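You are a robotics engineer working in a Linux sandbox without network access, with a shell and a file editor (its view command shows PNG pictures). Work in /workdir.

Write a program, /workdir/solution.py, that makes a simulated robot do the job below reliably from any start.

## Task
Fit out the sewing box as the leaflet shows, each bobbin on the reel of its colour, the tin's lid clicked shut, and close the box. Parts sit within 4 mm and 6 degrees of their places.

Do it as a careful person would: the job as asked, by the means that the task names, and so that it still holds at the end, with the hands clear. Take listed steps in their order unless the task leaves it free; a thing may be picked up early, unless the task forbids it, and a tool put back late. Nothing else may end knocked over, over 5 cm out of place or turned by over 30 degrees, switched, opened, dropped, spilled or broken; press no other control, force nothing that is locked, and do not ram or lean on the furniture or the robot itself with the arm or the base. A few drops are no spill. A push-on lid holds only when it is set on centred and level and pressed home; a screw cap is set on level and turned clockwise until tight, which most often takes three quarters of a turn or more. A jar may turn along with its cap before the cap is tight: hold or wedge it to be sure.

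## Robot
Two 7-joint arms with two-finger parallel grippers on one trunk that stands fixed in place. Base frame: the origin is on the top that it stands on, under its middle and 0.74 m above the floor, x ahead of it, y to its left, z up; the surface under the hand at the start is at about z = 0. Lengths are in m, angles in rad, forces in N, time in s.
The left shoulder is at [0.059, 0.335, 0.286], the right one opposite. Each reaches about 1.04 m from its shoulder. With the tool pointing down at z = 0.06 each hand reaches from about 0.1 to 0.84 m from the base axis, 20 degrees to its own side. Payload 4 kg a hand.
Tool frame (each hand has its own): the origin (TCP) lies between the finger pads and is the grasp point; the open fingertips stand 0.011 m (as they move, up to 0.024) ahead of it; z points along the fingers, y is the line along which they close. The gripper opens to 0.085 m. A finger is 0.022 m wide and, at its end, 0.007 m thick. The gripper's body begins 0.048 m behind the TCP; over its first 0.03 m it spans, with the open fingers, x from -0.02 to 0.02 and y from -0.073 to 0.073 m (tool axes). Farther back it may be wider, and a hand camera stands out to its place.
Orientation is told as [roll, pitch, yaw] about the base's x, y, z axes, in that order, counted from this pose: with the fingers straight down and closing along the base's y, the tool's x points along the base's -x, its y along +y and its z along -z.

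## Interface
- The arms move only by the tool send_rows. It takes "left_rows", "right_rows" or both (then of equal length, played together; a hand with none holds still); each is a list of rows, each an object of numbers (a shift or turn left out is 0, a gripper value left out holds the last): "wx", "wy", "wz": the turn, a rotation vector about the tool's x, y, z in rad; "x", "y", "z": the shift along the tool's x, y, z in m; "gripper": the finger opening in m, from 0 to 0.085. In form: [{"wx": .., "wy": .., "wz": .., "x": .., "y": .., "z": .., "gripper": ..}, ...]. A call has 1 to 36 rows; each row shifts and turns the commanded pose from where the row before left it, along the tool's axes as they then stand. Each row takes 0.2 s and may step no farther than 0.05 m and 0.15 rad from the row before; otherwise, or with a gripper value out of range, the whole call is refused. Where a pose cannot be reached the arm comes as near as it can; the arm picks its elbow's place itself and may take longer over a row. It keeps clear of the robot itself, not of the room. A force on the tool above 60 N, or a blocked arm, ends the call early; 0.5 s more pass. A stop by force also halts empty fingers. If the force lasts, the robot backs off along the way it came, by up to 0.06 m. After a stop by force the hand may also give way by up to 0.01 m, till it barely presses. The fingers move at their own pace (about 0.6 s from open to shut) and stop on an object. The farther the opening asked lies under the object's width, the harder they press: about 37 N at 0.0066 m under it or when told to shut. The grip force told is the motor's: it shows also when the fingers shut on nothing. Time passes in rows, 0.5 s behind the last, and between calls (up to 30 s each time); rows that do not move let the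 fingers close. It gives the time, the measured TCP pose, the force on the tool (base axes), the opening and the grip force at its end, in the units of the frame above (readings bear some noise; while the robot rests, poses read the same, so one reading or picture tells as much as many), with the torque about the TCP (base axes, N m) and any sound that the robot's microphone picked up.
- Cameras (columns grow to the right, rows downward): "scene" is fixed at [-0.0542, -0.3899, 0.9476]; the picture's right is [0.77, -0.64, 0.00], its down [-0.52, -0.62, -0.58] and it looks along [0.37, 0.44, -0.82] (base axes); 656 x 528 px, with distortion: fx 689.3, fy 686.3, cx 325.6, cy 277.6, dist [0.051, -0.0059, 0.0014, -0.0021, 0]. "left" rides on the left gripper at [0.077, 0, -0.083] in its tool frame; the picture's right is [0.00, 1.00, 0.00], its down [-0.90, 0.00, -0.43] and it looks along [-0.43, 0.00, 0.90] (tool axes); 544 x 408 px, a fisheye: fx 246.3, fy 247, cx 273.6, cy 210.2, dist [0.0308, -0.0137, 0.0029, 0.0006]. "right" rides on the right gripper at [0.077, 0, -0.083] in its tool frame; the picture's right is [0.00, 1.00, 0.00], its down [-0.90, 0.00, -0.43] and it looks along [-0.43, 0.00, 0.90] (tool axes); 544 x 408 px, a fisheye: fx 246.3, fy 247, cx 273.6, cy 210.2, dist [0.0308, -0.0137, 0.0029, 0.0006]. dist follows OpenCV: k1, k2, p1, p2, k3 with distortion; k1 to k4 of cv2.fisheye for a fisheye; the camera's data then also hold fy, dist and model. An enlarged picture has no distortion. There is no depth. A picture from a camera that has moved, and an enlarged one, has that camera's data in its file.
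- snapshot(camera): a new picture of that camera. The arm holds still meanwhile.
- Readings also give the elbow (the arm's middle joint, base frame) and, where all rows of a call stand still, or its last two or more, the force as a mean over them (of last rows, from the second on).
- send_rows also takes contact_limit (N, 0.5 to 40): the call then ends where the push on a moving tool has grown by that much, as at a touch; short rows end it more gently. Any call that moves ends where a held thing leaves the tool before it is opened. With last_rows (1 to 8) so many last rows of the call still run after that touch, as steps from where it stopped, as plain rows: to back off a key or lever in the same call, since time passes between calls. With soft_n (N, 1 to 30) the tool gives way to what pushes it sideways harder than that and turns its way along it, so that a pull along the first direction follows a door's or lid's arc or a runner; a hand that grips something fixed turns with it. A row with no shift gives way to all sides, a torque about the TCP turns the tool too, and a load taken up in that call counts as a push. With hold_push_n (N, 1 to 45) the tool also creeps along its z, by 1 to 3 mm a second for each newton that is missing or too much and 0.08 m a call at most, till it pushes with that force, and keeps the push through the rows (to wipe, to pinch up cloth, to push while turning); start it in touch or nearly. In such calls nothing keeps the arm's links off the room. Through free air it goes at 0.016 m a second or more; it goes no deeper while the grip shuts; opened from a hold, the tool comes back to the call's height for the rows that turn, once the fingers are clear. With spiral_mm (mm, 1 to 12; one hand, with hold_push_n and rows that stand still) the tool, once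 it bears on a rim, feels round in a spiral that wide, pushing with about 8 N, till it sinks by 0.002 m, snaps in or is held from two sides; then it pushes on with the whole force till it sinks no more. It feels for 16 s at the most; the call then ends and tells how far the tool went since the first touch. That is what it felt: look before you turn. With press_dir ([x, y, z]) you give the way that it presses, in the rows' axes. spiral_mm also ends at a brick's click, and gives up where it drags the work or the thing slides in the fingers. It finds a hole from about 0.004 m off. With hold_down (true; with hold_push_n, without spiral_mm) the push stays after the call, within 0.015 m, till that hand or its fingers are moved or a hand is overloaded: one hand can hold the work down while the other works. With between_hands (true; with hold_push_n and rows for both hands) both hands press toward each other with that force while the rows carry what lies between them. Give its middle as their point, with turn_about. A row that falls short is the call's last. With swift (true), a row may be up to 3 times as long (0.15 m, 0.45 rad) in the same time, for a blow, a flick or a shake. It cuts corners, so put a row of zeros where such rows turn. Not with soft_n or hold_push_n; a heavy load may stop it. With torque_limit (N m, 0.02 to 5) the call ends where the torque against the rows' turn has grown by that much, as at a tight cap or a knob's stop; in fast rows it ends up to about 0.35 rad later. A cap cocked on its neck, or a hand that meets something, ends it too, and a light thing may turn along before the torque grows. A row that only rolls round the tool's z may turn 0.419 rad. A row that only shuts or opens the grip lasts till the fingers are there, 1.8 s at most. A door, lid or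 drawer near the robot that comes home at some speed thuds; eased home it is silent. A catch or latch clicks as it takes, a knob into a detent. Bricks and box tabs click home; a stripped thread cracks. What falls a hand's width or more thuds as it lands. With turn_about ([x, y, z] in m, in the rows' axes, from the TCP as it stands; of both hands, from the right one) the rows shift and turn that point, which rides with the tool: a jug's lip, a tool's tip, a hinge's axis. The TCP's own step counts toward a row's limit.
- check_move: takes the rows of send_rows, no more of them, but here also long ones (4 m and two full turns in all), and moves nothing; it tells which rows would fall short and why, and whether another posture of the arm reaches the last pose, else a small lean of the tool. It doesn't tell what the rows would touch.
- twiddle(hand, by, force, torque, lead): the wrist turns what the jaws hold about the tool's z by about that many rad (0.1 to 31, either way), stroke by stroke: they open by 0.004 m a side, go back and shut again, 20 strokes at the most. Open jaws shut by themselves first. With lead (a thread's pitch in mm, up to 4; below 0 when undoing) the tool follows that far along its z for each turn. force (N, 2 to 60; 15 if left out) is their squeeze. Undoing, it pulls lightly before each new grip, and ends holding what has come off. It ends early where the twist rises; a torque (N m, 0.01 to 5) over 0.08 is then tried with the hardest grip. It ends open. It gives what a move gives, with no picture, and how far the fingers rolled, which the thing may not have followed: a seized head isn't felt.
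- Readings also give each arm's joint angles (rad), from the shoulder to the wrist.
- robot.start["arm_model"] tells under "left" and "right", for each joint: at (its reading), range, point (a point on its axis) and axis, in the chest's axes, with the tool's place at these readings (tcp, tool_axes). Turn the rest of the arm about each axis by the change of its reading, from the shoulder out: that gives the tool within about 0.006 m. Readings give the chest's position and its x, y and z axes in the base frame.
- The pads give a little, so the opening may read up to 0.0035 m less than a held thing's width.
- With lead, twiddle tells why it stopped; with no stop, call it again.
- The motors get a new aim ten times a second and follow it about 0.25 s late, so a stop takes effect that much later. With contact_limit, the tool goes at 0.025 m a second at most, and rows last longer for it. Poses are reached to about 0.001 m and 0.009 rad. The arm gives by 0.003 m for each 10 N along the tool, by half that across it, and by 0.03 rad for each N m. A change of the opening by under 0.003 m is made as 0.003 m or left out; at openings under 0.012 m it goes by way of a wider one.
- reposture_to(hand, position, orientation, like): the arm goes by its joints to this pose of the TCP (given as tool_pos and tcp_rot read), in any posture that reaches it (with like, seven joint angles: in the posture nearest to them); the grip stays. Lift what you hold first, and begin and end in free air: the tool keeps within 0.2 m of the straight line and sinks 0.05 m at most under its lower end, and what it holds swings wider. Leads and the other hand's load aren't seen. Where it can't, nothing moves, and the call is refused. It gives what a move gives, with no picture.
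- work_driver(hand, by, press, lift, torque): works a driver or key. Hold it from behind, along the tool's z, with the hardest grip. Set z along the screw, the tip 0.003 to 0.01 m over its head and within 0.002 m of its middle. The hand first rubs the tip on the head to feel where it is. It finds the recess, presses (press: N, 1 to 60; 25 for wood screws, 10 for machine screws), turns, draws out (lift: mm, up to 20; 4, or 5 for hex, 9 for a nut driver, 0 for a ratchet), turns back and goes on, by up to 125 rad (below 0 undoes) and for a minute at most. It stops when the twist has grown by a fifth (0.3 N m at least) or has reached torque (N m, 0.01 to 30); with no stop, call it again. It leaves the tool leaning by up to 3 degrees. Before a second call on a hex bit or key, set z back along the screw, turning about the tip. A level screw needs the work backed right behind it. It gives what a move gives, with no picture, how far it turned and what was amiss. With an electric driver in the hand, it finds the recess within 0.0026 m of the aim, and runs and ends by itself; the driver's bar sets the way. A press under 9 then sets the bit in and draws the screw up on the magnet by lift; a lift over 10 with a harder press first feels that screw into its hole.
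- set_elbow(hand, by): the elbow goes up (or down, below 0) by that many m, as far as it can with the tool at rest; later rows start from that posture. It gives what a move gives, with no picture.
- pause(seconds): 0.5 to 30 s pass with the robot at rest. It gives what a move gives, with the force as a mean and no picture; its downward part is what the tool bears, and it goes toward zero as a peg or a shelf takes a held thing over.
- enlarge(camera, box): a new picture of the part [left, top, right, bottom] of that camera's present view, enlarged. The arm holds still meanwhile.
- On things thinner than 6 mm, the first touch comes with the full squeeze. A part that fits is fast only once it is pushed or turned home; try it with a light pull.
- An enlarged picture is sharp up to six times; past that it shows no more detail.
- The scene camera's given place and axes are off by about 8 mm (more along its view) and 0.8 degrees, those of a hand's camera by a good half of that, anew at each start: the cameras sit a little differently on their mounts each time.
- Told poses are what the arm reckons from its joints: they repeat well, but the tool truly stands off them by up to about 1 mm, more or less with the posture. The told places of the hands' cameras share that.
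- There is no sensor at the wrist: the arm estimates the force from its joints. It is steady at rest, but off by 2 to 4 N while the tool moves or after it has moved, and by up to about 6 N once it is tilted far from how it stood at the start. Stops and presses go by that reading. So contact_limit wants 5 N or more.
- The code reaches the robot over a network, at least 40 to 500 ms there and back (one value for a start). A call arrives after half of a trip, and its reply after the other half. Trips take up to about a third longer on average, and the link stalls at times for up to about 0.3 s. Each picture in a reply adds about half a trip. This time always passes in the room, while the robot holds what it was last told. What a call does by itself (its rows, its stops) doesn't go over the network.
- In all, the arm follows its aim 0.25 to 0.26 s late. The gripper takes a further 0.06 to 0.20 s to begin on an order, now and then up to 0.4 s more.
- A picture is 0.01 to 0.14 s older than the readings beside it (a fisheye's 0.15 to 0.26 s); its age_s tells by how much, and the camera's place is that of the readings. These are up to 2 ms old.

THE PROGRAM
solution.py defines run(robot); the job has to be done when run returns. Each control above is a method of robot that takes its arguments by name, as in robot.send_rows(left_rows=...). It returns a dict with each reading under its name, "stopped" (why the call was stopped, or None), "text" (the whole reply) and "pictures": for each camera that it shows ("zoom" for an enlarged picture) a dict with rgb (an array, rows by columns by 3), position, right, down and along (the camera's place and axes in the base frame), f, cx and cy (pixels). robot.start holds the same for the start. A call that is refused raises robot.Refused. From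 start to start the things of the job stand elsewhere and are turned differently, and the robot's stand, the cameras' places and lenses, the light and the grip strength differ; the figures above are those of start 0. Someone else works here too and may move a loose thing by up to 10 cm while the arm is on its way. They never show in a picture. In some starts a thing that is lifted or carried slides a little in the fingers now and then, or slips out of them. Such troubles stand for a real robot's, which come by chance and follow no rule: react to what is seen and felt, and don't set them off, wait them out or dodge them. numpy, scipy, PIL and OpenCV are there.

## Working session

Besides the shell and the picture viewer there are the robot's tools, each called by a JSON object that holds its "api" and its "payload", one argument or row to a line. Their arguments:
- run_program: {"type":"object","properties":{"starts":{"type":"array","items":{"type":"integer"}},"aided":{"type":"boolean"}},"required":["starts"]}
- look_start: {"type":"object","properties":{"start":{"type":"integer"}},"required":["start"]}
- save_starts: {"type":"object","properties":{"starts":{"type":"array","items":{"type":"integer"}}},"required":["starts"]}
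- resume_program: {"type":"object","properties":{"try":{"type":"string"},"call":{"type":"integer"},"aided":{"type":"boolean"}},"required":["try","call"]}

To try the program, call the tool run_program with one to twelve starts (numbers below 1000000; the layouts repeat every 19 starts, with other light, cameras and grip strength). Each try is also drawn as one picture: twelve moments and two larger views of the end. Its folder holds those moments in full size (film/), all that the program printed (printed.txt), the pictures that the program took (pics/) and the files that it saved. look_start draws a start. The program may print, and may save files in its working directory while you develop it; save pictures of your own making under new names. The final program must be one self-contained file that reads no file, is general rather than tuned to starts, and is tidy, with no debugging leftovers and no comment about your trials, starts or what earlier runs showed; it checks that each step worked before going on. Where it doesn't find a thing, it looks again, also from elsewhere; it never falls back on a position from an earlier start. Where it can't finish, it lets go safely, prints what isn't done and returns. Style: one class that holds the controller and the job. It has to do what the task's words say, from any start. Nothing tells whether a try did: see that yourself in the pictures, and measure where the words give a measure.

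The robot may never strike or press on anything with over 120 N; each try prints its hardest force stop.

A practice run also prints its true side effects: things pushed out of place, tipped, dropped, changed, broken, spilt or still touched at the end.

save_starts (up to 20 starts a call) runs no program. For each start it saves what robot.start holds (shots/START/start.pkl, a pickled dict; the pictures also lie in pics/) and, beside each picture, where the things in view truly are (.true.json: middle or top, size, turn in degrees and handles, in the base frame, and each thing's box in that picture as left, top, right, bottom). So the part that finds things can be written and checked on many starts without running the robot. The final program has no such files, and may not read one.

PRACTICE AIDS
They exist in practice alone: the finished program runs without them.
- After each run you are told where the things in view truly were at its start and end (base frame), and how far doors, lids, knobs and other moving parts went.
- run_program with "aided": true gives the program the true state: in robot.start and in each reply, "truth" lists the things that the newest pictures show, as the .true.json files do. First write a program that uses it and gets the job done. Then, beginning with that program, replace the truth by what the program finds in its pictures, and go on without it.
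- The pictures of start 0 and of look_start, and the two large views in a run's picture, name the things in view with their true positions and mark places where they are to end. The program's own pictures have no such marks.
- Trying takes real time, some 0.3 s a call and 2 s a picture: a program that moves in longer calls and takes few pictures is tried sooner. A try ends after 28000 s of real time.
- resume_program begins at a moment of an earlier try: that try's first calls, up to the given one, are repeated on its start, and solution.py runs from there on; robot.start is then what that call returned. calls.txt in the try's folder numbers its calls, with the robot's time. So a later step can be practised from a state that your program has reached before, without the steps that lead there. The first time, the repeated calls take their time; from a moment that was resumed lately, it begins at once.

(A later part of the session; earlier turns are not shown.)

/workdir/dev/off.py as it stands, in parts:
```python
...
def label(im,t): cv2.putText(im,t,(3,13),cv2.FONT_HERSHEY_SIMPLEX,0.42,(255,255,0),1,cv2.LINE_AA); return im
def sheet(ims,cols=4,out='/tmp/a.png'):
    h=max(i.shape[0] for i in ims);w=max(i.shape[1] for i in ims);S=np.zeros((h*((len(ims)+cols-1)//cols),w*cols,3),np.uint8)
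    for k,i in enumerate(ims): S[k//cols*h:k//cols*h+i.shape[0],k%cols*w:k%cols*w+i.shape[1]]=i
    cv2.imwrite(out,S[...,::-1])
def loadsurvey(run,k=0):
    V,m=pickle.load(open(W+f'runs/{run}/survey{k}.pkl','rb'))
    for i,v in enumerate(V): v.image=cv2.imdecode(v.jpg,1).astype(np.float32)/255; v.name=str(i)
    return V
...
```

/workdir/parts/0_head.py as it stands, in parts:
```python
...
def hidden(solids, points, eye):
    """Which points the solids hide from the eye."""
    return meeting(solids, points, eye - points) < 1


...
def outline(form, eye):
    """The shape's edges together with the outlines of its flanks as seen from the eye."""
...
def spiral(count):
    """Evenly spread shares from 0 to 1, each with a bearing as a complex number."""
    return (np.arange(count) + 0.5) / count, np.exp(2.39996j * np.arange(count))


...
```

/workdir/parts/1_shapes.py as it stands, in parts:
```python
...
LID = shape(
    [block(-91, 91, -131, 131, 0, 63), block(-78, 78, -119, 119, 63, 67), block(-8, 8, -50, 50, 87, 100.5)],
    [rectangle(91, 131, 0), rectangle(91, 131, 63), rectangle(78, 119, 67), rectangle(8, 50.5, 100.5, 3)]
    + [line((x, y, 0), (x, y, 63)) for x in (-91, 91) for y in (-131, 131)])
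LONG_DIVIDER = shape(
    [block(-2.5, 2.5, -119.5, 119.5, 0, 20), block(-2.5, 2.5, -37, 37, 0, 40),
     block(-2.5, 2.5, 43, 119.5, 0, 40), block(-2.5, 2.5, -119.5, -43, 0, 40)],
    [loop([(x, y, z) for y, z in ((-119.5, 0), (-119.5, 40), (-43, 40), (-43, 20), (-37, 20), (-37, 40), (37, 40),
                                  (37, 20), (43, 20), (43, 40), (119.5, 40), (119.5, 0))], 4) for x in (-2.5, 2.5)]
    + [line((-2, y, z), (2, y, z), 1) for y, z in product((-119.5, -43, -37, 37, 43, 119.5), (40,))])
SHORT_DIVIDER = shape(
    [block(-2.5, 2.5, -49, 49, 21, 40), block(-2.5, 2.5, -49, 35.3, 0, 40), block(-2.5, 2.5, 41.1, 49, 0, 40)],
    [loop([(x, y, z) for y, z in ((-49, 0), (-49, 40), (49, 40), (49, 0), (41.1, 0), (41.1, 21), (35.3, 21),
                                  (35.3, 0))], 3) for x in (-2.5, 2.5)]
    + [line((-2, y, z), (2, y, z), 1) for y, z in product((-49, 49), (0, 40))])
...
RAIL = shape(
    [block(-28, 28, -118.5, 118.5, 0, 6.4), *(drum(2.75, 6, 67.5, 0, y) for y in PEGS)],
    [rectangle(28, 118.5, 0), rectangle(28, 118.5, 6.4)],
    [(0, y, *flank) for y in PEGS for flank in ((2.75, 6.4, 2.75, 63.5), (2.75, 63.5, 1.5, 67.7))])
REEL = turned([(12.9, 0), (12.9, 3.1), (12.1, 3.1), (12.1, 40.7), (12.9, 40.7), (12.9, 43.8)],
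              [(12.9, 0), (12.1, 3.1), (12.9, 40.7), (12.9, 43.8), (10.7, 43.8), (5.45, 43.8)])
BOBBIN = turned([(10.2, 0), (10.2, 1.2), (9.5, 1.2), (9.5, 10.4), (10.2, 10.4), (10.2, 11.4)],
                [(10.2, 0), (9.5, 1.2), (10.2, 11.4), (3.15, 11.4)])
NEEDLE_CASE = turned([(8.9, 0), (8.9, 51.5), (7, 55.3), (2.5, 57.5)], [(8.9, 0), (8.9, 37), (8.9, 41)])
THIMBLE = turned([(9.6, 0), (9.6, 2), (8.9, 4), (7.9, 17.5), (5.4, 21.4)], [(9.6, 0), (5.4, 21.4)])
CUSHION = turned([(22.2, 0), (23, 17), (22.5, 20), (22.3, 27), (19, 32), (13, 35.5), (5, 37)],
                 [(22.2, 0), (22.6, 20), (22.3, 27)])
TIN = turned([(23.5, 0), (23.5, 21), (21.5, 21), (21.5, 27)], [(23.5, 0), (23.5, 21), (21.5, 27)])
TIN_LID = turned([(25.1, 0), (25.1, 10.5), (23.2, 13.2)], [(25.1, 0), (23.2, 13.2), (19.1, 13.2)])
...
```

```bash
cd /workdir && cat parts/5_move.py parts/6_plan.py
```

```text
    # Moving

    def tool(self, hand):
        return tool_at([*self.state[f"{hand}_tool_pos"], *self.state[f"{hand}_tcp_rot"]])

    def opening(self, hand):
        return self.state[f"{hand}_gripper_width"]

    def pose(self, hand):
        tool = self.tool(hand)
        return pose_of(tool, middle_yaw(hand, tool) - SIDE[hand] * self.state[f"{hand}_joint angles"][6])

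    def rows(self, hand, way, length, angle):
        tools = [tool_at(pose) for pose in steps([self.aimed[hand], *way], length, angle)]
        changes = [inv(a) @ b for a, b in zip(tools, tools[1:])]
        return [dict(zip(ROW, map(float, [*change[:3, 3], *Rotation.from_matrix(change[:3, :3]).as_rotvec()])))
                for change in changes]

    def send(self, hand, rows, goal=None, **options):
        """Plays rows that lead to the goal; returns why the robot stopped, if it did.

        The arm meets its aim only roughly, so a small difference between the two counts but in part.
        """
        self.state = self.robot.send_rows(**{f"{hand}_rows": rows}, **options)
        self.dbg('send', hand, len(rows), options)  #dbg
        self.aimed[hand] = self.pose(hand)
        if goal is not None:
            miss = goal - self.aimed[hand]
            miss[2] *= not self.state["stopped"]
            self.aimed[hand] += 0.7 * np.clip(miss, -ROUGH, ROUGH)
        if self.held:
            self.held.thing.pose = self.tool(self.held.hand) @ self.held.grip
            if self.opening(self.held.hand) < self.held.opening - 2.5 * MM:
                thing, self.held = self.held.thing, None
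                raise RuntimeError(f"the {thing.name} has slipped out of the fingers")
        return self.state["stopped"]

    def move(self, hand, way, length=0.04, opening=None):
        """Follows a way through free air and comes to rest."""
        poses = steps([self.aimed[hand], *way], length, 0.13)[1:]
        for first in range(0, len(poses), 35):
            piece = poses[first:first + 35]
            rows = self.rows(hand, piece, 1, 1) + [STILL]
            if opening is not None:
                rows[0]["gripper"] = float(opening)
            if self.send(hand, rows, piece[-1]):
                raise RuntimeError(f"the {hand} arm was stopped: {self.state['stopped']}")
            if norm(self.pose(hand)[:3] - piece[-1][:3]) > 0.012:
                raise RuntimeError(f"the {hand} arm fell short of its goal")

    def feel(self, hand, goal, length, force=7):
        """Goes to a pose in steps of this length; returns whether it touched something on the way."""
        rows = self.rows(hand, [goal], max(length, norm((goal - self.aimed[hand])[:3]) / 34), 0.05)
        return bool(self.send(hand, rows + [STILL], goal, contact_limit=force))

    def push_down(self, hand, force, **options):
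        self.send(hand, [STILL] * 3, self.aimed[hand] - UP, hold_push_n=force,
                  press_dir=(-self.tool(hand)[2, :3]).tolist(), **options)

    def set_fingers(self, hand, opening):
        self.send(hand, [{"gripper": float(np.clip(opening, 0, 0.085))}, STILL], self.aimed[hand])

    def reaches(self, hand, way):
        """Asks the robot whether the arm can follow this way."""
        text = self.robot.check_move(**{f"{hand}_rows": self.rows(hand, way, 0.3, 1.0)[:36]})["text"]
        self.dbg('check', hand, text)  #dbg
        return "every row is in reach" in text

    def travel(self, hand, goal, opening=None):
        """Takes a hand to a pose on a clear way, after parking the other one."""
        self.park(OTHER[hand])
        self.move(hand, self.way_to(hand, np.array(goal, float)), opening=opening)

    def parked(self, hand):
        return norm(self.pose(hand)[:3] - PARK[hand][:3]) < 0.02

    def park(self, hand):
        if not self.parked(hand):
            self.move(hand, self.way_to(hand, np.array(PARK[hand])))

    def way_to(self, hand, goal):
        load = self.held if self.held and self.held.hand == hand else None
        way = self.route(hand, self.pose(hand), goal, self.obstacles(load and load.thing), load)
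        if way is None:
            raise RuntimeError(f"the {hand} hand has no clear way")
        return way

    def stand_ready(self, hand):
        """Lifts an empty hand and gives its arm the plain posture, with the elbow up and the wrist unwound."""
        pose = self.aimed[hand] = self.pose(hand)
        self.move(hand, [pose + max(0, HIGH - pose[2]) * UP], opening=0.085)
        goal = np.array([0.42, SIDE[hand] * 0.28, HIGH + 0.03, 0, 0, SIDE[hand] * 0.8])
        bearing = arm(hand, tool_at(goal))[0]
        like = [-SIDE[hand] * bearing, 0.4, 0, 1.5, 0, 1.3, np.pi - SIDE[hand] * (goal[5] - bearing)]
        self.state = self.robot.reposture_to(hand=hand, position=goal[:3].tolist(), orientation=goal[3:].tolist(),
                                             like=[float(angle) for angle in like])
        self.aimed[hand] = self.pose(hand)
        self.dbg('send', hand, 'reposture', {})  #dbg

    # Planning

    def obstacles(self, but=None):
        """Points that cover all that a hand must keep clear of."""
        fence = self.grid(0.025, (0, 0.6), (-0.8, 0.8)).reshape(-1, 3)
        return np.vstack([TRUNK.surface, self.sheets, self.clutter, fence[:, [2, 1, 0]] + [0.70, 0, 0],
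                          fence[:, [1, 2, 0]] + [0, self.wall, 0],
                          *(moved(thing.pose, thing.shape.surface) for thing in self.known(but))])

    @staticmethod
    def clearance(solids, place, points, enough=0.025):
        """How far the solids keep from the points."""
        points = moved(inv(place), points)
        low, high = (solids[:, :3] - solids[:, 3:6]).min(0), (solids[:, :3] + solids[:, 3:6]).max(0)
        points = points[((points > low - enough) & (points < high + enough)).all(1)]
        return distance(solids, points).min(initial=enough)

    def room(self, pose, points, load=None, opening=0.085):
        """How far a hand and its load keep from the points."""
        tool = tool_at(pose)
        room = self.clearance(gripper(load.thing.width if load else opening), tool, points)
        return min(room, self.clearance(load.thing.shape.solids, tool @ load.grip, points)) if load else room

    def route(self, hand, start, goal, points, load=None):
        """The shortest of some simple ways between two poses that is within reach and keeps clear."""
        ways = [[goal]]
        for height in (0.16, 0.24, HIGH):
            up, over = (pose + max(0, height - pose[2]) * UP for pose in (start, goal))
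            twist = np.mean([pose[5] - middle_yaw(hand, tool_at(pose)) for pose in (start, goal)])
            ways += [[up, over, goal], [up, goal], [over, goal]]
            for x, y in ((0.33, 0.0), (0.38, 0.25), (0.33, 0.48), (0.28, -0.15)):
                via = np.r_[x, SIDE[hand] * y, (up + over)[2:] / 2]
                via[5] = middle_yaw(hand, tool_at(via)) + twist
                ways += [[up, via, over, goal], [via, over, goal], [up, via, goal]]
        ways.sort(key=lambda way: norm(np.diff([start, *way], axis=0)[:, :3], axis=1).sum())
        ends = [(pose[:3], self.room(pose, points, load) - MM) for pose in (start, goal)]
        limit = max(1, strain(hand, start), strain(hand, goal)) + 0.01
        for margin in (0.024, 0.008):
            for way in ways:
                poses = steps([start, *way], 0.02, 0.15)
                if all(strain(hand, pose) < limit for pose in poses) and all(
                        self.room(pose, points, load) > min(margin, *(room + 0.05 * norm(pose[:3] - end)
                                                                      for end, room in ends)) for pose in poses):
                    return way
        return None

    @staticmethod
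    def holds(thing, tilt):
        """Tool frames that hold a thing, in its own frame; a tilted pad meets it with its lower corner."""
        pad = DOWN @ frame(7 * MM * np.sign(tilt), 0, -fingertip(thing.width))
        return [frame(shift, 0, tip + 4 * MM * abs(np.sin(tilt)), pitch=tilt) @ pad
                for tip, shift in product(thing.tips, thing.shifts)]

    def stances(self, thing, place, hold, points, spare):
        """For each hand the turns about the thing's axis at which it can take this hold there, best first."""
        found = {hand: [] for hand in SIDE}
        points = points[norm(points[:, :2] - place[:2, 3], axis=1) < 0.15 + points[:, 2]]
        solids = gripper(thing.width + spare)
        for turn in np.pi * (np.array([0.5, -0.5]) if thing.plan else np.arange(24) / 12):
            tool = place @ frame(yaw=turn) @ hold
            lowest = moved(tool, np.array([[x * MM, 0, fingertip(thing.width)] for x in (-11, 11)]))[:, 2].min()
            near = points[points[:, 2] > lowest - 3 * MM]
            room = min(self.clearance(solids[:-2], tool, near, 0.012), self.clearance(solids[-2:], tool, near) - 0.004)
            for hand in SIDE if room > MM else ():
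                pose = pose_of(tool, middle_yaw(hand, tool))
                effort = max(strain(hand, pose), strain(hand, backed(pose, HOVER)))
                if effort < 1:
                    found[hand].append(Record(turn=turn, pose=pose, room=room, cost=effort ** 2 + 4 * MM / room))
        return {hand: sorted(options, key=lambda option: option.cost) for hand, options in found.items()}

    def options(self, thing, target, tilt):
        """Ways to take a thing to the target with the tool tilted by this much, each with a cost."""
        points, found = self.obstacles(thing), []
        for rank, hold in enumerate(self.holds(thing, tilt)):
            picks = self.stances(thing, thing.pose, hold, points, SPARE)
            puts = self.stances(thing, target, hold, points, RELEASE)
            for hand in SIDE:
                for pick, put in product(picks[hand][:6], puts[hand][:6]):
                    if thing.symmetric or pick.turn == put.turn:
                        cost = (pick.cost + put.cost + 0.15 * rank + 3 * abs(tilt) + 0.1 * self.parked(hand)
                                + 0.04 * (abs(pick.pose[5] - put.pose[5]) + abs(pick.pose[5] - self.pose(hand)[5])))
                        found.append(Record(hand=hand, hold=frame(yaw=put.turn) @ hold, spin=pick.turn - put.turn,
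                                            pick=pick.pose, put=put.pose, cost=cost, room=min(pick.room, put.room)))
        return found

    @staticmethod
    def way_out(pose):
        """How a thing is lifted: straight up at first, then back along the fingers."""
        return [pose + 0.025 * UP, backed(pose + 0.025 * UP, HOVER - 0.015)]

    @staticmethod
    def above(pose, target):
        """The pose that holds a thing over its target, clear of all that the box holds."""
        return pose + max(0.03, 0.105 - target[2, 3]) * UP

    def workable(self, thing, target, plan):
        """Whether the whole way of a plan is clear and within the arm's reach."""
        hand, load = plan.hand, Record(thing=thing, grip=inv(plan.hold))
        points, hover, out = self.obstacles(thing), backed(plan.pick, HOVER), self.way_out(plan.pick)
        over, leave = self.above(plan.put, target), backed(plan.put, HOVER)
        sweeps = (([hover, plan.pick], None, SPARE), (out, load, 0), ([over, plan.put], None, 0),
                  ([plan.put, leave], None, RELEASE))
        if any(self.room(pose, points, carried, thing.width + spare) < MM
               for way, carried, spare in sweeps for pose in steps(way, 0.015, 1)):
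            self.dbg('sweep', [round(min(self.room(pose, points, carried, thing.width + spare) for pose in steps(way, 0.015, 1)), 4) for way, carried, spare in sweeps])  #dbg
            return False
        there = self.route(hand, self.pose(hand), hover, self.obstacles())
        across = there and self.route(hand, out[-1], over, points, load)
        self.dbg('routes', there and len(there), across and len(across))  #dbg
        if not across:
            return False
        self.park(OTHER[hand])
        return self.reaches(hand, [*there, plan.pick, *out, *across, plan.put, leave])

    def plan(self, thing, target, tilts=(0, 0.25, 0.5, 0.75)):
        """The best way to take a thing to the target, with as little tilt as will do; None if there is none."""
        found = []
        for tilt in tilts:
            found += [plan for signed in {tilt, -tilt} for plan in self.options(thing, target, signed)]
            found.sort(key=lambda plan: plan.cost)
            failed = []
            for plan in found:
                if plan.cost > 3 + 4 * tilt and tilt < tilts[-1]:
                    break
                if not any(other.hand == plan.hand and norm(other.pick - plan.pick) + norm(other.put - plan.put) < 0.2
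                           for other in failed):
                    self.dbg('plan', thing.name, plan.hand, np.round(plan.pick, 3), np.round(plan.put, 3), round(plan.cost, 2), round(plan.room, 4))  #dbg
                    if self.workable(thing, target, plan):
                        return plan
                    failed.append(plan)
                    plan.cost = np.inf
                if len(failed) > 7:
                    break
            found = [plan for plan in found if plan.cost < np.inf]
        return None

    def free_spots(self, thing):
        """Places on the table where a thing can stand for a while, the roomiest within easy reach first."""
        cells = self.grid(0.02, (0.2, 0.5), (-0.2, 0.25)).reshape(-1, 3)
        room = cKDTree(self.obstacles(thing)[:, :2]).query(cells[:, :2])[0]
        spots = []
        for index in np.argsort(0.1 * norm(cells - [0.33, 0, 0], axis=1) - np.minimum(room, 0.08)):
            clear = room[index] > norm(thing.shape.surface[:, :2], axis=1).max() + 0.012
            if clear and all(norm(cells[index] - spot[:3, 3]) > 0.06 for spot in spots):
                spots.append(frame(*cells[index]))
        return spots[:3]
```

```bash
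cd /workdir && cat parts/7_job.py; cat build.py res.py exp.py dev/dbg.txt dev/off.py dev/sub.py
```

```text
    # The job

    def survey(self):
        """Overlooks the table with both hands' cameras and finds all that stands on it."""
        views = []
        for hand in SIDE:
            self.stand_ready(hand)
        for hand, stations in STATIONS.items():
            for x, y, yaw in stations:
                self.travel(hand, (x, y, HIGH, 0, 0, yaw), 0.085)
                views += [self.enlarge(hand, (left, 8, left + 260, 268)) for left in (22, 262)]
        self.add_layers(views)
        self.dbg('survey', views)  #dbg
        if not self.gauge:
            self.box.pose = self.flat_candidates(self.box, views, [])[0]
            self.add_gauge(views)
            self.find_box(views)
            for view in self.gauge:
                view.box = self.box.pose
            for hand in reversed(SIDE):
                self.tune(hand)
        self.find_box(views)
        self.study(views)
        lid = self.parts[-1]
        if lid.pose is not None:
            self.wall = max(self.wall, moved(lid.pose, lid.shape.surface)[:, 1].max() + 0.006)

    def tune(self, hand):
        """Calibrates a hand's camera more closely, from low over the box."""
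        views = []
        for twist in (-2.0, -0.7, 0.7, 2.0):
            pose = np.r_[self.box.pose[:2, 3], 0.13, 0, 0, 0]
            pose[5] = middle_yaw(hand, tool_at(pose)) + SIDE[hand] * twist
            pose[:2] += 0.05 * np.array([np.cos(pose[5]), np.sin(pose[5])])
            self.travel(hand, pose)
            views.append(self.look_at(hand, self.box))
        self.add_gauge(views)

    def track(self, thing, views, spread, reach):
        """Corrects the pose of a thing and takes along all that sits in or on it."""
        before = thing.pose
        support = self.fit(thing, views, spread, reach)
        if support < 0.45:
            thing.pose = before
            raise RuntimeError(f"the {thing.name} isn't where it was")
        carried = [thing]
        for other in self.parts:
            if other.done and any(other.base is base for base in carried):
                other.pose = thing.pose @ inv(before) @ other.pose
                carried.append(other)

    def pick(self, thing, plan):
        hand = plan.hand
        self.travel(hand, backed(plan.pick, HOVER), thing.width + SPARE)
        thing.pose = thing.pose @ frame(yaw=plan.spin)
        self.track(thing, [self.look_at(hand, thing)], self.sliding(thing), 0.004)
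        goal = pose_of(thing.pose @ plan.hold, plan.pick[5])
        self.move(hand, [backed(goal, 0.055)], 0.02)
        if self.feel(hand, goal, 0.005) and norm((self.pose(hand) - goal)[:3]) > 0.003:
            raise RuntimeError(f"something is in the way of the grip on the {thing.name}")
        self.set_fingers(hand, 0)
        if not thing.width - 4.5 * MM < self.opening(hand) < thing.width + 3 * MM:
            raise RuntimeError(f"the grip on the {thing.name} has failed")
        shift = moved(inv(self.tool(hand)), thing.pose[:3, 3])[1] * self.tool(hand)[:3, 1]
        thing.pose = frame(*-shift) @ thing.pose
        self.fit(thing, [self.look_at(hand, thing)], (0.001, 0.001, 0, 0, 0, 0.01 if thing.plan else 0), 0.002)
        self.held = Record(thing=thing, hand=hand, grip=inv(self.tool(hand)) @ thing.pose, opening=self.opening(hand))
        self.move(hand, self.way_out(self.aimed[hand]), 0.015)

    @staticmethod
    def sliding(thing):
        """How a thing that stands on something may be off its known pose."""
        return (0.002, 0.002, 0, 0, 0, 0.02) if thing.plan else (0.002, 0.002)

    def check_grip(self, jarred=False):
        """Looks whether the held thing has slid or swung between the pads."""
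        held, thing = self.held, self.held.thing
        tool, view, fits = self.tool(held.hand), self.look_at(held.hand, thing), []
        pads = tool @ frame(z=fingertip(held.opening) - 8 * MM)
        for slide, swing in product((0, 3, 6, 9, -3), (0, -0.08, 0.08, -0.16, 0.16) if jarred else (0,)):
            thing.pose = frame(z=-slide * MM) @ pads @ frame(pitch=swing) @ inv(pads) @ tool @ held.grip
            support = self.fit(thing, [view], (0.0003, 0.0002, 0.001, 0.002, 0.006), 0.001, pads)
            fits.append((support + 0.03 * (slide == swing == 0), thing.pose))
        self.dbg('grip', np.round([f[0] for f in fits], 2), [round((f[1] - tool @ held.grip)[2, 3] * 1000, 1) for f in fits[:25:5 if jarred else 1]])  #dbg
        best = max(fits, key=lambda fit: fit[0])[1]
        if norm(moved(best, thing.shape.surface) - moved(tool @ held.grip, thing.shape.surface), axis=1).max() > 2 * MM:
            held.grip = inv(tool) @ best
            self.dbg('SLID')  #dbg
        thing.pose = tool @ held.grip

    def aim(self, thing, hand):
        """Looks where the thing's place now is."""
        views = [self.look_at(hand, self.box)]
        self.track(self.box, views, (0.002, 0.002, 0.001, 0, 0, 0.01), 0.004)
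        if thing.base is not self.box:
            self.track(thing.base, views, self.sliding(thing.base), 0.002)
        return thing.base.pose @ thing.place

    def face(self, spot, bearings, height=0.12):
        """Takes a hand to where its camera looks at a spot along one of the bearings; returns the hand."""
        points, found = self.obstacles(), []
        for hand, bearing in product(SIDE, bearings):
            tool = frame(*spot[:2], height, yaw=bearing) @ frame(-0.35 * height) @ DOWN
            pose = pose_of(tool, middle_yaw(hand, tool))
            if strain(hand, pose) < 0.95 and self.room(pose, points) > 0.012:
                found.append((strain(hand, pose) + norm(pose[:3] - self.pose(hand)[:3]), hand, pose))
        if not found:
            return None
        _, hand, pose = min(found, key=lambda option: option[0])
        self.travel(hand, pose, 0.085)
        return hand

    def find_notch(self, thing):
        """Looks at a short divider from its sides and turns its frame so that the notch is at the right end."""
        lead = 0
        for turn in (0, np.pi):
            hand = self.face(thing.pose[:3, 3], heading(thing.pose) + turn + np.array([-0.2, 0, 0.2]))
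            if hand:
                view = self.look_at(hand, thing)
                self.track(thing, [view], self.sliding(thing), 0.004)
                ends = [self.align([view], NOTCH, lambda _, view: inv(self.camera(view)) @ thing.pose @ frame(yaw=end),
                                   [0], [4], self.known(but=thing))[1][0] for end in (0, np.pi)]
                lead += np.nan_to_num(ends[0] - ends[1])
                self.dbg('notch', np.round(ends, 2))  #dbg
            if abs(lead) > 0.25:
                break
        thing.pose = thing.pose @ frame(yaw=np.pi * (lead < 0))

    def lower(self, hand, goal, entry):
        """Lowers the held thing to the goal, gently past its entry; where it catches, it feels round for the way."""
        inside = max(entry - 0.01, 0)
        if not self.feel(hand, goal + inside * UP, 0.001) and inside:
            self.feel(hand, goal, 0.002)
        for size in (1.2, 2.0):
            self.dbg('lower', np.round((self.pose(hand) - goal) * 1000, 1))  #dbg
            if self.pose(hand)[2] < goal[2] + 0.0025:
                break
            middle = self.aimed[hand] - 1.5 * MM * UP
            ring = [middle + size * MM * np.r_[x, y, 0, 0, 0, 0] for x, y in ((1, 0), (0, 1), (-1, 0), (0, -1), (1, 0))]
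            self.send(hand, self.rows(hand, [middle, *ring, middle], MM, 1), middle)
            self.feel(hand, goal, 0.002, 9)
        return self.pose(hand)[2] < goal[2] + 0.0025

    def insert(self, thing, plan):
        """Takes the held thing to its place; where it sticks, lifts it out and aims anew."""
        hand = plan.hand
        for attempt, offset in enumerate((0, 0, 0.8, -0.8)):
            self.check_grip(attempt > 0)
            goal = pose_of(self.aim(thing, hand) @ inv(self.held.grip), plan.put[5])
            if thing.plan:
                self.move(hand, [goal + (thing.entry + 0.012) * UP], 0.015)
                goal = pose_of(self.aim(thing, hand) @ frame(0, offset * MM) @ inv(self.held.grip), plan.put[5])
            self.move(hand, [goal + (thing.entry + 0.006) * UP], 0.015)
            if thing.name == "tin lid":
                self.feel(hand, goal, 0.001)
                self.dbg('lower', np.round((self.pose(hand) - goal) * 1000, 1))  #dbg
                return
            if self.lower(hand, goal, thing.entry):
                return
            self.move(hand, [self.aimed[hand] + (thing.entry + 0.02) * UP], 0.006)
        raise RuntimeError(f"the {thing.name} doesn't go home")

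    def put(self, thing, plan):
        hand = plan.hand
        self.travel(hand, self.above(plan.put, thing.base.pose @ thing.place))
        self.insert(thing, plan)
        if thing.name == "tin lid":
            self.push_down(hand, 30)
        self.release(hand)
        thing.pose = thing.base.pose @ thing.place
        self.fit(thing, [self.look_at(hand, thing)], self.sliding(thing), 0.003)
        self.dbg('placed', np.round((inv(thing.base.pose @ thing.place) @ thing.pose)[:3, 3] * 1000, 1))  #dbg
        thing.done = True

    def release(self, hand):
        thing, self.held = self.held.thing, None
        self.set_fingers(hand, thing.width + RELEASE)
        self.move(hand, [backed(self.aimed[hand], HOVER)], 0.015)

    def set_aside(self, thing):
        """Takes a thing that is hard to get at to a free place."""
        for spot in self.free_spots(thing):
            plan = self.plan(thing, spot)
            if plan:
                self.pick(thing, plan)
                self.travel(plan.hand, self.above(plan.put, spot))
                goal = pose_of(spot @ inv(self.held.grip), plan.put[5])
                self.move(plan.hand, [goal + 0.012 * UP], 0.02)
                self.feel(plan.hand, goal - MM * UP, 0.001)
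                self.release(plan.hand)
                thing.pose = frame(*thing.pose[:2, 3], yaw=heading(thing.pose))
                return
        raise RuntimeError(f"no hand can get at the {thing.name}")

    def fit_in(self, thing):
        self.dbg('part', thing.name)  #dbg
        if thing.pose is None:
            raise RuntimeError(f"the {thing.name} is not to be seen")
        if not thing.symmetric:
            self.find_notch(thing)
        plan = self.plan(thing, thing.base.pose @ thing.place)
        if plan is None:
            self.set_aside(thing)
            plan = self.plan(thing, thing.base.pose @ thing.place)
        self.pick(thing, plan)
        self.put(thing, plan)

    def run(self):
        if not self.dbg('resume'):  #dbg
            self.survey()
        for thing in self.parts:
            for attempt in range(2):
                if thing.done or not (thing.base is self.box or thing.base.done):
                    break
                try:
                    self.fit_in(thing)
                except (RuntimeError, self.robot.Refused) as trouble:
                    print(self.state["time"], trouble)
                    self.dbg('TROUBLE', trouble)  #dbg
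                    if self.held:
                        return
                    for hand in SIDE:
                        self.move(hand, [self.aimed[hand] + max(0, 0.2 - self.aimed[hand][2]) * UP])
                    if "slipped" in str(trouble) or 1:
                        spot, views = thing.pose[:3, 3], []
                        thing.pose = None
                        for bearing in (0, 1.57, 3.14, 4.71):
                            hand = self.face(spot, bearing + np.array([-0.5, 0, 0.5]), 0.2)
                            views += [self.enlarge(hand, (left, 8, left + 260, 268)) for left in (22, 262) if hand]
                        self.dbg('survey', views)  #dbg
                        self.dbg('part', 'after slip')  #dbg
                        break
                    self.survey()
        for hand in SIDE:
            self.travel(hand, PARK[hand])
#DBGMETHOD


def run(robot):
    SewingBox(robot).run()
"""python3 build.py [final] [resume=STATE.pkl] -> solution.py"""
import glob,sys,re
src=''.join(open(f).read() for f in sorted(glob.glob('/workdir/parts/*.py')))
if 'final' in sys.argv:
    out=[];dedent=None
    for l in src.split('\n'):
        ind=len(l)-len(l.lstrip())
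        if dedent is not None:
            if l.strip() and ind<=dedent: dedent=None
            elif l.strip(): l=l[4:]
        if l.endswith('#dbg'):
            if l.split('  #dbg')[0].rstrip().endswith(':'): dedent=ind
            continue
        if l!='#DBGMETHOD': out.append(l)
    src='\n'.join(out)
else:
    res=[a[7:] for a in sys.argv if a.startswith('resume=')]
    src=src.replace('#DBGMETHOD\n',open('/workdir/dev/dbg.txt').read())+'\nRESUME = '+(repr(open(res[0],'rb').read()) if res else 'None')+'\n'
compile(src,'solution.py','exec')
open('/workdir/solution.py','w').write(src); print(src.count('\n'),'lines')
"""python3 res.py RUN [index|name]: lists states, or builds a resume solution and prints the call number"""
import sys,glob,re,subprocess
run=glob.glob(f'/workdir/runs/{sys.argv[1]}*')[0]
calls=open(run+'/calls.txt').read().split('\n')
S=sorted(glob.glob(run+'/state_*.pkl'))
log=open(run+'/log.txt',errors='ignore').read()
names={float(t):n for n,t in re.findall(r'=== (.*) t=([\d.]+)',log)}
def call(t):
    best=None
    for c in calls:
        m=re.match(r'\s*(\d+)\D+?([\d.]+) ?s',c)
        if m and float(m[2])<=t+0.051 and ('send_rows' in c or 'reposture' in c): best=int(m[1])
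    return best
for i,f in enumerate(S):
    t=float(f[-11:-4]); n=names.get(t,'?')
    if len(sys.argv)<3: print(i,t,n,call(t))
    elif sys.argv[2]==str(i) or sys.argv[2]==n:
        subprocess.run(['python3','/workdir/build.py','resume='+f]); print(run.split('/')[-1],'call',call(t),n); break
"""python3 exp.py FILE [resume=..]: builds a debug solution whose run() is FILE's"""
import sys,subprocess
subprocess.run(['python3','/workdir/build.py',*sys.argv[2:]])
open('/workdir/solution.py','a').write('\n'+open(sys.argv[1]).read())

    def dbg(self, kind, *a):
        import pickle, os, time
        if not hasattr(self, '_d'):
            self._d = Record(n=0, t0=time.time(), log=open('log.txt', 'w', buffering=1), saved=0)
        d = self._d
        np.set_printoptions(suppress=True, linewidth=200)
        if kind == 'resume':
            if RESUME is None:
                return False
            self.__dict__.update(pickle.loads(RESUME))
            for t, u in zip([self.box, *self.parts], [leaflet()[0], *leaflet()[1]]):
                t.__dict__.update({k: v for k, v in vars(u).items() if k not in ('pose', 'done', 'base')})
            self.aimed = {h: self.pose(h) for h in SIDE}
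            return True
        if kind == 'send':
            h, s = a[0], self.state
            extra = ' | '.join(l for l in s['text'].split('\n') if l.strip() and not l.startswith(('left_', 'right_', 'chest', 'time', 'stopped in', 'left joints allow', 'right joints allow')))
            print(f"   [{s['time']:.1f}] {h[0]} {a[1]} { {k[:6]: v for k, v in a[2].items() if k != 'press_dir'} or ''}", np.round(self.pose(h), 4), 'F', s[h + '_ft_force'], 'w', s[h + '_gripper_width'],
                  'STOP ' + str(s['stopped'])[11:].replace('the force on the tool changed by as much as was asked', 'touch').split('; the commanded')[0] if s['stopped'] else '', extra[:400], file=d.log)
            return
        if kind == 'survey':
            pickle.dump(([Record(**{k: (v if k != 'image' else None) for k, v in vars(w).items() if k not in ('tint', 'slant')},
                                 jpg=cv2.imencode('.jpg', np.clip(w.image * 255 + .5, 0, 255).astype(np.uint8), [cv2.IMWRITE_JPEG_QUALITY, 98, cv2.IMWRITE_JPEG_SAMPLING_FACTOR, cv2.IMWRITE_JPEG_SAMPLING_FACTOR_444])[1]) for w in a[0]], self.mount), open(f'survey{d.saved}.pkl', 'wb'))
            d.saved += 1
            return
        if kind == 'part':
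            keep = {k: v for k, v in vars(self).items() if k not in ('robot', 'state', '_d', 'gauge')}
            shapes = [t.shape for t in (self.box, *self.parts)]
            for t in (self.box, *self.parts): t.shape = None
            keep['gauge'] = [0]
            open(f"state_{self.state['time']:07.1f}.pkl", 'wb').write(pickle.dumps(keep))
            for t, s in zip((self.box, *self.parts), shapes): t.shape = s
            print(f"=== {a[0]} t={self.state['time']:.1f} real={time.time() - d.t0:.0f}", file=d.log)
            return
        if kind == 'fit':
            thing, views, others, values, support = a
            import sys
            if len(views) > 3 or sys._getframe(2).f_code.co_name == 'check_grip' and sys._getframe(2).f_locals['fits']:
                return
            d.n += 1
            print(f'  fit#{d.n}', thing.name, values, support, 'at', np.round(thing.pose[:3, 3] * 1000, 1), round(np.degrees(heading(thing.pose)) - 90, 2), file=d.log)
            for k, v in enumerate(views):
                e = self.visible_edges(v, thing.shape, thing.pose, others)
                im = np.clip(v.image * (200 / max(np.percentile(v.image, 95), .2)), 0, 255).astype(np.uint8)
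                for u in self.project(v, moved(inv(self.camera(v)) @ thing.pose, e[:, :3]))[0]:
                    cv2.circle(im, (int(u[0] * 16), int(u[1] * 16)), 14, (0, 255, 255), -1, cv2.LINE_AA, 4)
                cv2.imwrite(f'f{d.n:03d}{"abc"[k] if k else ""}.jpg', im[..., ::-1])
            return
        if kind == 'check':
            a = (a[0], 'ok' if 'every row is in reach' in a[1] else a[1][:400])
        print(' ', kind, *a, file=d.log)
"""offline harness: builds the class from parts and loads saved survey pictures"""
import pickle,glob,json,os,sys,time
import numpy as np, cv2
W='/workdir/'
def source():
    s=''
    for f in sorted(glob.glob(W+'parts/*.py')):
        t=open(f).read()
        if os.path.basename(f).startswith('3_') and 'class SewingBox' not in s: s+='class SewingBox:\n'
        s+=t
    return s
exec(compile(source(),'core','exec'))
MOUNT=frame(0.077,0,-0.083); c,s_=0.9022,0.4314; MOUNT[:3,:3]=Rotation.from_matrix(np.array([[0,1,0],[-c,0,-s_],[-s_,0,c]]).T).as_matrix()
def blank():
    b=SewingBox.__new__(SewingBox); b.mount={h:MOUNT for h in SIDE}; b.correction={h:np.eye(4) for h in SIDE}; b.opening=lambda h:0.085; b.box,b.parts=leaflet(); b.white,b.gauge,b.mistaken={},[],[]; b.sheets=b.clutter=np.zeros((0,3)); b.held=None; b.dbg=lambda k,*a:(k!='fit') and print(k,*a); return b
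def loadv(b,path,hand=None):
    p=pickle.load(open(path,'rb')); n=os.path.basename(path)[:-4]; v=b.make_view(hand or ('left' if n[0]=='l' else 'right'),p); v.name=n; v.rgb=p['rgb']; return v
def survey(b,run): return [loadv(b,f) for f in sorted(glob.glob(W+f'runs/{run}/[lr][0-9][ab].pkl'))]
def truth(n):
    out={}
    for f in glob.glob(W+f'shots/{n%19}/pics/*.true.json'):
        t=json.load(open(f)); 
        for o in (t if isinstance(t,list) else t.get('things',t)): out[(o['name'],tuple(o['centre']))]=o
    return list(out.values())
def overlay(b,v,items,crop=None,size=400):
    im=v.rgb if hasattr(v,'rgb') else (v.image*255).astype(np.uint8); pts=[]
    for form,pose,others in items:
        e=b.visible_edges(v,form,pose,others); pts.append(b.project(v,moved(inv(b.camera(v))@pose,e[:,:3]))[0])
    pts=np.vstack(pts)
    if crop and len(pts): lo,hi=pts.min(0)-crop,pts.max(0)+crop
    else: lo,hi=np.zeros(2),np.array(im.shape[1::-1],float)
    s=size/max(hi-lo); o=cv2.warpAffine(im,np.array([[s,0,-lo[0]*s],[0,s,-lo[1]*s]]),(size,size),flags=cv2.INTER_CUBIC)
    o=np.clip(o*(200/max(np.percentile(o,95),60)),0,255).astype(np.uint8)
    for u in (pts-lo)*s: cv2.circle(o,(int(u[0]*16),int(u[1]*16)),12,(0,255,255),-1,cv2.LINE_AA,4)
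    return np.ascontiguousarray(o[::-1,::-1])
def label(im,t): cv2.putText(im,t,(3,13),cv2.FONT_HERSHEY_SIMPLEX,0.42,(255,255,0),1,cv2.LINE_AA); return im
def sheet(ims,cols=4,out='/tmp/a.png'):
    h=max(i.shape[0] for i in ims);w=max(i.shape[1] for i in ims);S=np.zeros((h*((len(ims)+cols-1)//cols),w*cols,3),np.uint8)
    for k,i in enumerate(ims): S[k//cols*h:k//cols*h+i.shape[0],k%cols*w:k%cols*w+i.shape[1]]=i
    cv2.imwrite(out,S[...,::-1])
def loadsurvey(run,k=0):
    V,m=pickle.load(open(W+f'runs/{run}/survey{k}.pkl','rb'))
    for i,v in enumerate(V): v.image=cv2.imdecode(v.jpg,1).astype(np.float32)/255; v.name=str(i)
    return V
def loadstate(run,k=0):
    b=blank(); f=sorted(glob.glob(W+f'runs/{run}/state_*.pkl'))[k]; b.__dict__.update(pickle.load(open(f,'rb')))
    for t,u in zip([b.box,*b.parts],[leaflet()[0],*leaflet()[1]]): t.__dict__.update({k:v for k,v in vars(u).items() if k not in('pose','done','base')})
    return b
def loadpic(b,run,n,hand,opening=0.085):
    from PIL import Image
    p=json.load(open(W+f'runs/{run}/pics/{n:03d}_zoom.json')); p['rgb']=np.array(Image.open(W+f'runs/{run}/pics/{n:03d}_zoom.png').convert('RGB'))
    p={k:(np.array(v) if isinstance(v,list) else v) for k,v in p.items()}
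    v=b.make_view(hand,p); v.opening=opening; v.name=str(n); return v
def sub(f,a,b,all=False):
    f='/workdir/parts/'+[n for n in __import__('os').listdir('/workdir/parts') if n.startswith(str(f))][0]
    s=open(f).read(); assert s.count(a)==1 or (all and a in s),(f,s.count(a),a); open(f,'w').write(s.replace(a,b))
```

View /workdir/start0/pics/000_scene.png

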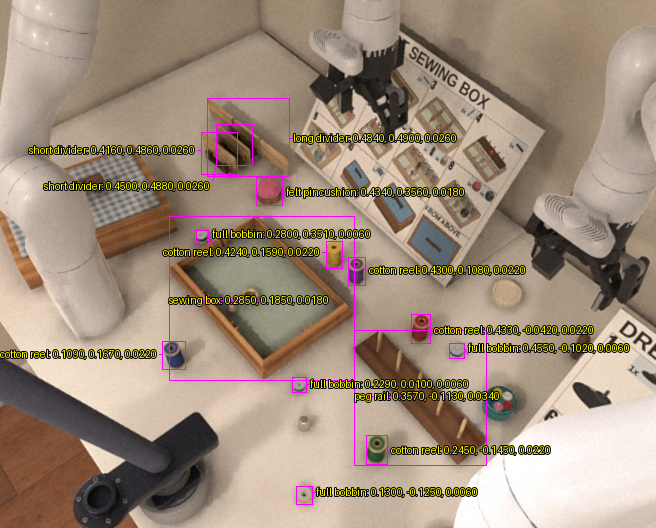

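```bash
cd /workdir && nproc && free -g | head -2 && ls runs && ls runs/014_start2 | grep -v '^f[0-9]' | head -50 && cat dev/t24.py && grep -n "TROUBLE\|=== " runs/014_start2/log.txt
```

```text
2
               total        used        free      shared  buff/cache   available
Mem:               3           0           3           0           0           3
002_start0
003_start0
004_start0
005_start0
006_start0
007_start10
007_start11
007_start12
007_start4
008_start0
009_start0
010_start0
011_start0
012_start0
013_start1
013_start2
013_start3
013_start4
014_start2
014_start4
014_start5
calls.txt
film
film.png
log.txt
pics
printed.txt
solution.py
state_00107.1.pkl
state_00168.6.pkl
state_00212.0.pkl
state_00248.6.pkl
state_00281.4.pkl
state_00314.7.pkl
state_00345.8.pkl
state_00383.9.pkl
state_00414.3.pkl
state_00445.7.pkl
state_00472.6.pkl
state_00513.9.pkl
state_00544.4.pkl
state_00573.6.pkl
state_00599.7.pkl
state_00649.0.pkl
state_00677.9.pkl
state_00724.4.pkl
state_00770.0.pkl
state_00805.1.pkl
survey0.pkl
survey1.pkl
exec(open('/workdir/dev/off.py').read())
np.set_printoptions(suppress=True,precision=2,linewidth=200)
# measure colours of faces by height, on surveys with known poses
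from collections import defaultdict
acc=defaultdict(list)
for run in ('013_start1','013_start3','014_start2','014_start4','014_start5'):
    b=loadstate(run,0); V=loadsurvey(run,0); b.add_layers(V)
    for t in (b.box,*b.parts):
        A=aspects(t.shape)
        for v in V:
            eye=moved(inv(t.pose),b.camera(v)[:3,3])-t.shape.middle; k=(A.sights@eye).argmax()
            P=A.points[k,48:]; tint=b.sample(v,v.tint,moved(t.pose,P))
            n=t.name if not any(w in t.name for w in('divider',)) else 'divider'
            if 'reel' in n or 'bobbin' in n:
                if not n.startswith(('red','green')): continue
            cuts={'box':(9,),'peg rail':(7,),'box lid':(62,68),'needle case':(37,50),'thimble':(19,),'pincushion':(20,),'button tin':(26,),'tin lid':(12.5,),'divider':(39,)}.get(n,(3,40.7,43.5) if 'reel' in n else (1.2,10.4,11.2))
            for p,c in zip(P,tint):
                if np.isfinite(c[0]): acc[n,int(np.searchsorted(cuts,p[2]*1000))].append(c)
for k in sorted(acc): a=np.array(acc[k]); print(k,len(a),np.median(a,0),np.percentile(a,20,0),np.percentile(a,80,0))
57:=== long divider t=107.1 real=180
82:=== left short divider t=168.6 real=217
113:=== right short divider t=212.0 real=256
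141:=== peg rail t=248.6 real=290
166:=== red reel t=281.4 real=315
190:=== yellow reel t=314.7 real=340
214:=== green reel t=345.8 real=368
239:=== blue reel t=383.9 real=400
263:=== purple reel t=414.3 real=425
287:=== red bobbin t=445.7 real=459
311:=== yellow bobbin t=472.6 real=484
338:=== green bobbin t=513.9 real=522
362:=== blue bobbin t=544.4 real=549
386:=== purple bobbin t=573.6 real=576
410:=== needle case t=599.7 real=603
438:=== thimble t=649.0 real=657
461:=== pincushion t=677.9 real=682
470:  TROUBLE the grip on the pincushion has failed
479:=== after slip t=724.4 real=713
480:=== button tin t=724.4 real=713
504:=== tin lid t=770.0 real=747
529:=== box lid t=805.1 real=780
556:  TROUBLE the box isn't where it was
```

```bash
cd /workdir && python3 - <<'E'
exec(open('dev/off.py').read())
for n in 'BOX LID LONG_DIVIDER SHORT_DIVIDER RAIL REEL BOBBIN NEEDLE_CASE THIMBLE CUSHION TIN TIN_LID'.split():
    form=globals()[n]
    share, bearing = spiral(200)
    flat = bearing * np.sqrt(1 - (2 * share - 1) ** 2)
    sights=np.stack([flat.real, flat.imag, 2 * share - 1], 1)
    c=[]
    for sight in sights:
        eye = form.middle + max(0.25, 3 * form.radius) * sight
        seen = outline(form, eye)
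        c.append((~hidden(form.solids, seen[:, :3], eye)).sum())
    print(n,min(c),int(np.median(c)),np.argmin(c))
E
sed -n 1,30p runs/014_start2/calls.txt; sed -n 505,560p runs/014_start2/log.txt | cut -c1-260
```

```text
BOX 0 216 0
LID 169 366 91
LONG_DIVIDER 176 250 95
SHORT_DIVIDER 116 164 106
RAIL 116 347 2
REEL 69 111 0
BOBBIN 44 63 0
NEEDLE_CASE 73 90 199
THIMBLE 30 54 0
CUSHION 76 112 199
TIN 60 119 0
TIN_LID 53 91 0
1 1.5 s send_rows
2 3.4 s reposture_to
3 4.8 s send_rows
4 8.1 s reposture_to
5 10.9 s send_rows
6 13.1 s send_rows
7 13.3 s enlarge
8 13.8 s enlarge
9 17.1 s send_rows
10 17.4 s enlarge
11 17.8 s enlarge
12 20.8 s send_rows
13 21.1 s enlarge
14 21.5 s enlarge
15 25.5 s send_rows
16 25.7 s enlarge
17 26.2 s enlarge
18 29.7 s send_rows
19 30.0 s enlarge
20 30.4 s enlarge
21 32.7 s send_rows
22 33.0 s enlarge
23 33.4 s enlarge
24 37.0 s send_rows
25 40.0 s send_rows
26 40.3 s enlarge
27 40.7 s enlarge
28 43.5 s send_rows
29 43.8 s enlarge
30 44.2 s enlarge
  plan tin lid left [ 0.225 -0.199  0.023  0.     0.     1.309] [0.239 0.112 0.051 0.    0.    1.507] 1.3 0.006
  routes 1 1
   [775.4] r 19  [ 0.3018 -0.5505  0.3484 -0.004   0.002  -1.298 ] F [-2.6, -2.1, 0.2] w 0.0558  
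  check left ok
   [780.7] l 21  [ 0.2238 -0.1983  0.102   0.     -0.004   1.305 ] F [-0.4, 1.3, -0.6] w 0.0619  
  fit#103 tin lid [-2.1 -2.5] [0.48] at [ 222.2 -201.1    0. ] -105.0
   [782.5] l 3  [ 0.2216 -0.2006  0.078   0.     -0.004   1.305 ] F [-1.1, 0.1, -0.9] w 0.0619  
   [785.6] l 12 {'contac': 7} [ 0.2219 -0.2009  0.023  -0.001   0.005   1.305 ] F [-0.7, 1.3, -2.6] w 0.0619  
   [787.2] l 2  [ 0.2219 -0.201   0.0233 -0.002   0.005   1.305 ] F [-0.8, 1.3, -2.6] w 0.0507  
  fit#104 tin lid [-0.5  0.4  0.   0.   0.   0. ] [0.36] at [ 221.6 -200.5   -0. ] -105.0
   [790.0] l 8  [ 0.2215 -0.2004  0.1131 -0.001   0.005   1.305 ] F [-0.4, 1.8, -1.3] w 0.0507  
   [792.6] l 9  [0.2372 0.1127 0.128  0.002  0.004  1.508 ] F [0.3, 1.7, -1.0] w 0.0507  
  fit#105 tin lid [ 0.3 -0.3 -1.  -0.5 17.8] [0.41] at [237.  112.6 105.7] -93.37
  grip [0.44 0.18 0.22 0.12 0.33] [np.float64(1.0), np.float64(-2.6), np.float64(-5.8), np.float64(-7.4), np.float64(1.8)]
  fit#106 box [-0.  -1.7  1.3  0.   0.  -4.4] [0.79] at [280.2 189.4   0.1] -93.93
  fit#107 button tin [1.6 0.6] [0.52] at [239.7 111.2   8.4] -93.93
   [795.7] l 6  [ 0.2405  0.1111  0.067  -0.007   0.002   1.499 ] F [0.4, 1.9, -1.9] w 0.0507  
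   [799.7] l 16 {'contac': 7} [ 0.2404  0.1103  0.0549 -0.005   0.003   1.499 ] F [0.3, 1.3, 0.2] w 0.0507  
  lower [ 0.3 -0.5  2.2 -3.  -2.   0.9]
   [801.0] l 3 {'hold_p': 30} [0.2408 0.1101 0.0426 0.     0.007  1.499 ] F [-1.9, -0.3, 9.6] w 0.0503  heard: snap
   [802.9] l 2  [0.2399 0.1104 0.0426 0.002  0.003  1.497 ] F [-2.7, 0.9, -1.6] w 0.0568  
   [805.1] l 7  [0.2397 0.1109 0.1189 0.     0.005  1.497 ] F [-1.2, 0.9, -0.8] w 0.0575  
  fit#108 tin lid [0.8 0.3] [0.46] at [240.5 111.5  29.4] -93.93
  placed [0.8 0.3 0. ]
=== box lid t=805.1 real=780
  plan box lid left [0.174 0.531 0.102 0.    0.    2.895] [0.28  0.189 0.124 0.    0.    1.502] 1.57 0.012
  routes 3 3
  check left left hand would fall short: row 5, 6 (row 5: joint 1 at its end (1 is at the shoulder); short by 0.042 m and 0.017 rad; another posture of the arm reaches the last pose)
  plan box lid left [0.174 0.531 0.102 0.    0.    2.895] [0.28  0.189 0.124 0.    0.    4.644] 1.58 0.012
  routes 3 3
  check left left hand would fall short: row 5, 6 (row 5: joint 1 at its end (1 is at the shoulder); short by 0.042 m and 0.017 rad; another posture of the arm reaches the last pose)
  plan box lid left [0.174 0.531 0.102 0.    0.    6.036] [0.28  0.189 0.124 0.    0.    4.644] 1.69 0.012
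  routes 3 3
  check left left hand would fall short: row 7, 8 (row 7: joint 1 at its end (1 is at the shoulder); short by 0.045 m and 0.0 rad; another posture of the arm reaches the last pose)
  plan box lid left [0.174 0.531 0.102 0.    0.    6.036] [0.28  0.189 0.124 0.    0.    1.502] 1.82 0.012
  routes 3 4
  check left left hand would fall short: row 7, 8 (row 7: joint 1 at its end (1 is at the shoulder); short by 0.045 m and 0.0 rad; another posture of the arm reaches the last pose)
  plan box lid left [ 0.173  0.531  0.104  0.    -0.25   2.895] [ 0.28   0.19   0.126  0.    -0.25   1.502] 1.77 0.012
  routes 3 3
  check left ok
   [813.5] l 17  [ 0.1907  0.5267  0.1809 -0.002  -0.25    2.897 ] F [-0.6, -1.1, -1.1] w 0.0286  
  fit#109 box lid [-0.2 -0.3  0.   0.   0.  -0.7] [0.81] at [174.  530.8   0. ] -14.18
   [815.3] l 3  [ 0.1864  0.5272  0.1572 -0.002  -0.25    2.897 ] F [0.9, 1.7, -1.2] w 0.0286  
   [818.5] l 12 {'contac': 7} [ 0.1732  0.5304  0.1045 -0.002  -0.25    2.896 ] F [-1.7, 0.6, -2.0] w 0.0286  
   [819.9] l 2  [ 0.1733  0.5305  0.1046 -0.002  -0.25    2.896 ] F [-1.7, 0.7, -1.9] w 0.016  
  fit#110 box lid [-0.3  0.6  0.   0.   0.   0.7] [0.86] at [173.3 530.4  -0. ] -14.14
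   [822.7] l 8  [ 0.1883  0.5265  0.1924 -0.002  -0.25    2.897 ] F [-0.9, 2.9, -5.5] w 0.016  
   [826.7] l 14  [ 0.2798  0.1902  0.2099 -0.004  -0.248   1.505 ] F [-0.2, 1.2, -5.9] w 0.016  
  fit#111 box lid [ 0.3  0.   0.2  0.6 -2.7] [0.84] at [279.9 189.9 105. ] -93.87
  grip [0.87 0.77 0.34 0.36 0.74] [np.float64(-0.3), np.float64(-0.3), np.float64(-9.6), np.float64(-11.1), np.float64(-0.3)]
  fit#112 box [0. 0. 0. 0. 0. 0.] [0.] at [280.2 189.4   0.1] -93.93
  TROUBLE the box isn't where it was
```

```bash
cd /workdir && python3 - <<'E'
exec(open('dev/off.py').read())
ims=[]
for run in ('013_start1','013_start2','013_start3','013_start4','014_start5'):
    V=loadsurvey(run,0)
    for i in (8,9):
        im=(np.clip(V[i].image*200/np.percentile(V[i].image,95),0,255)).astype(np.uint8)[::-1,::-1]
        ims.append(label(np.ascontiguousarray(cv2.resize(im,(330,330))),f'{run} {i}'))
print(V[0].image.shape)
sheet(ims,4)
E
ls shots | head -30; ls shots/3/pics
```

```text
(544, 544, 3)
0
1
10
11
12
13
14
15
16
17
18
2
3
4
5
6
7
8
9
000_left.json
000_left.png
000_left.true.json
000_right.json
000_right.png
000_right.true.json
000_scene.json
000_scene.png
000_scene.true.json
```

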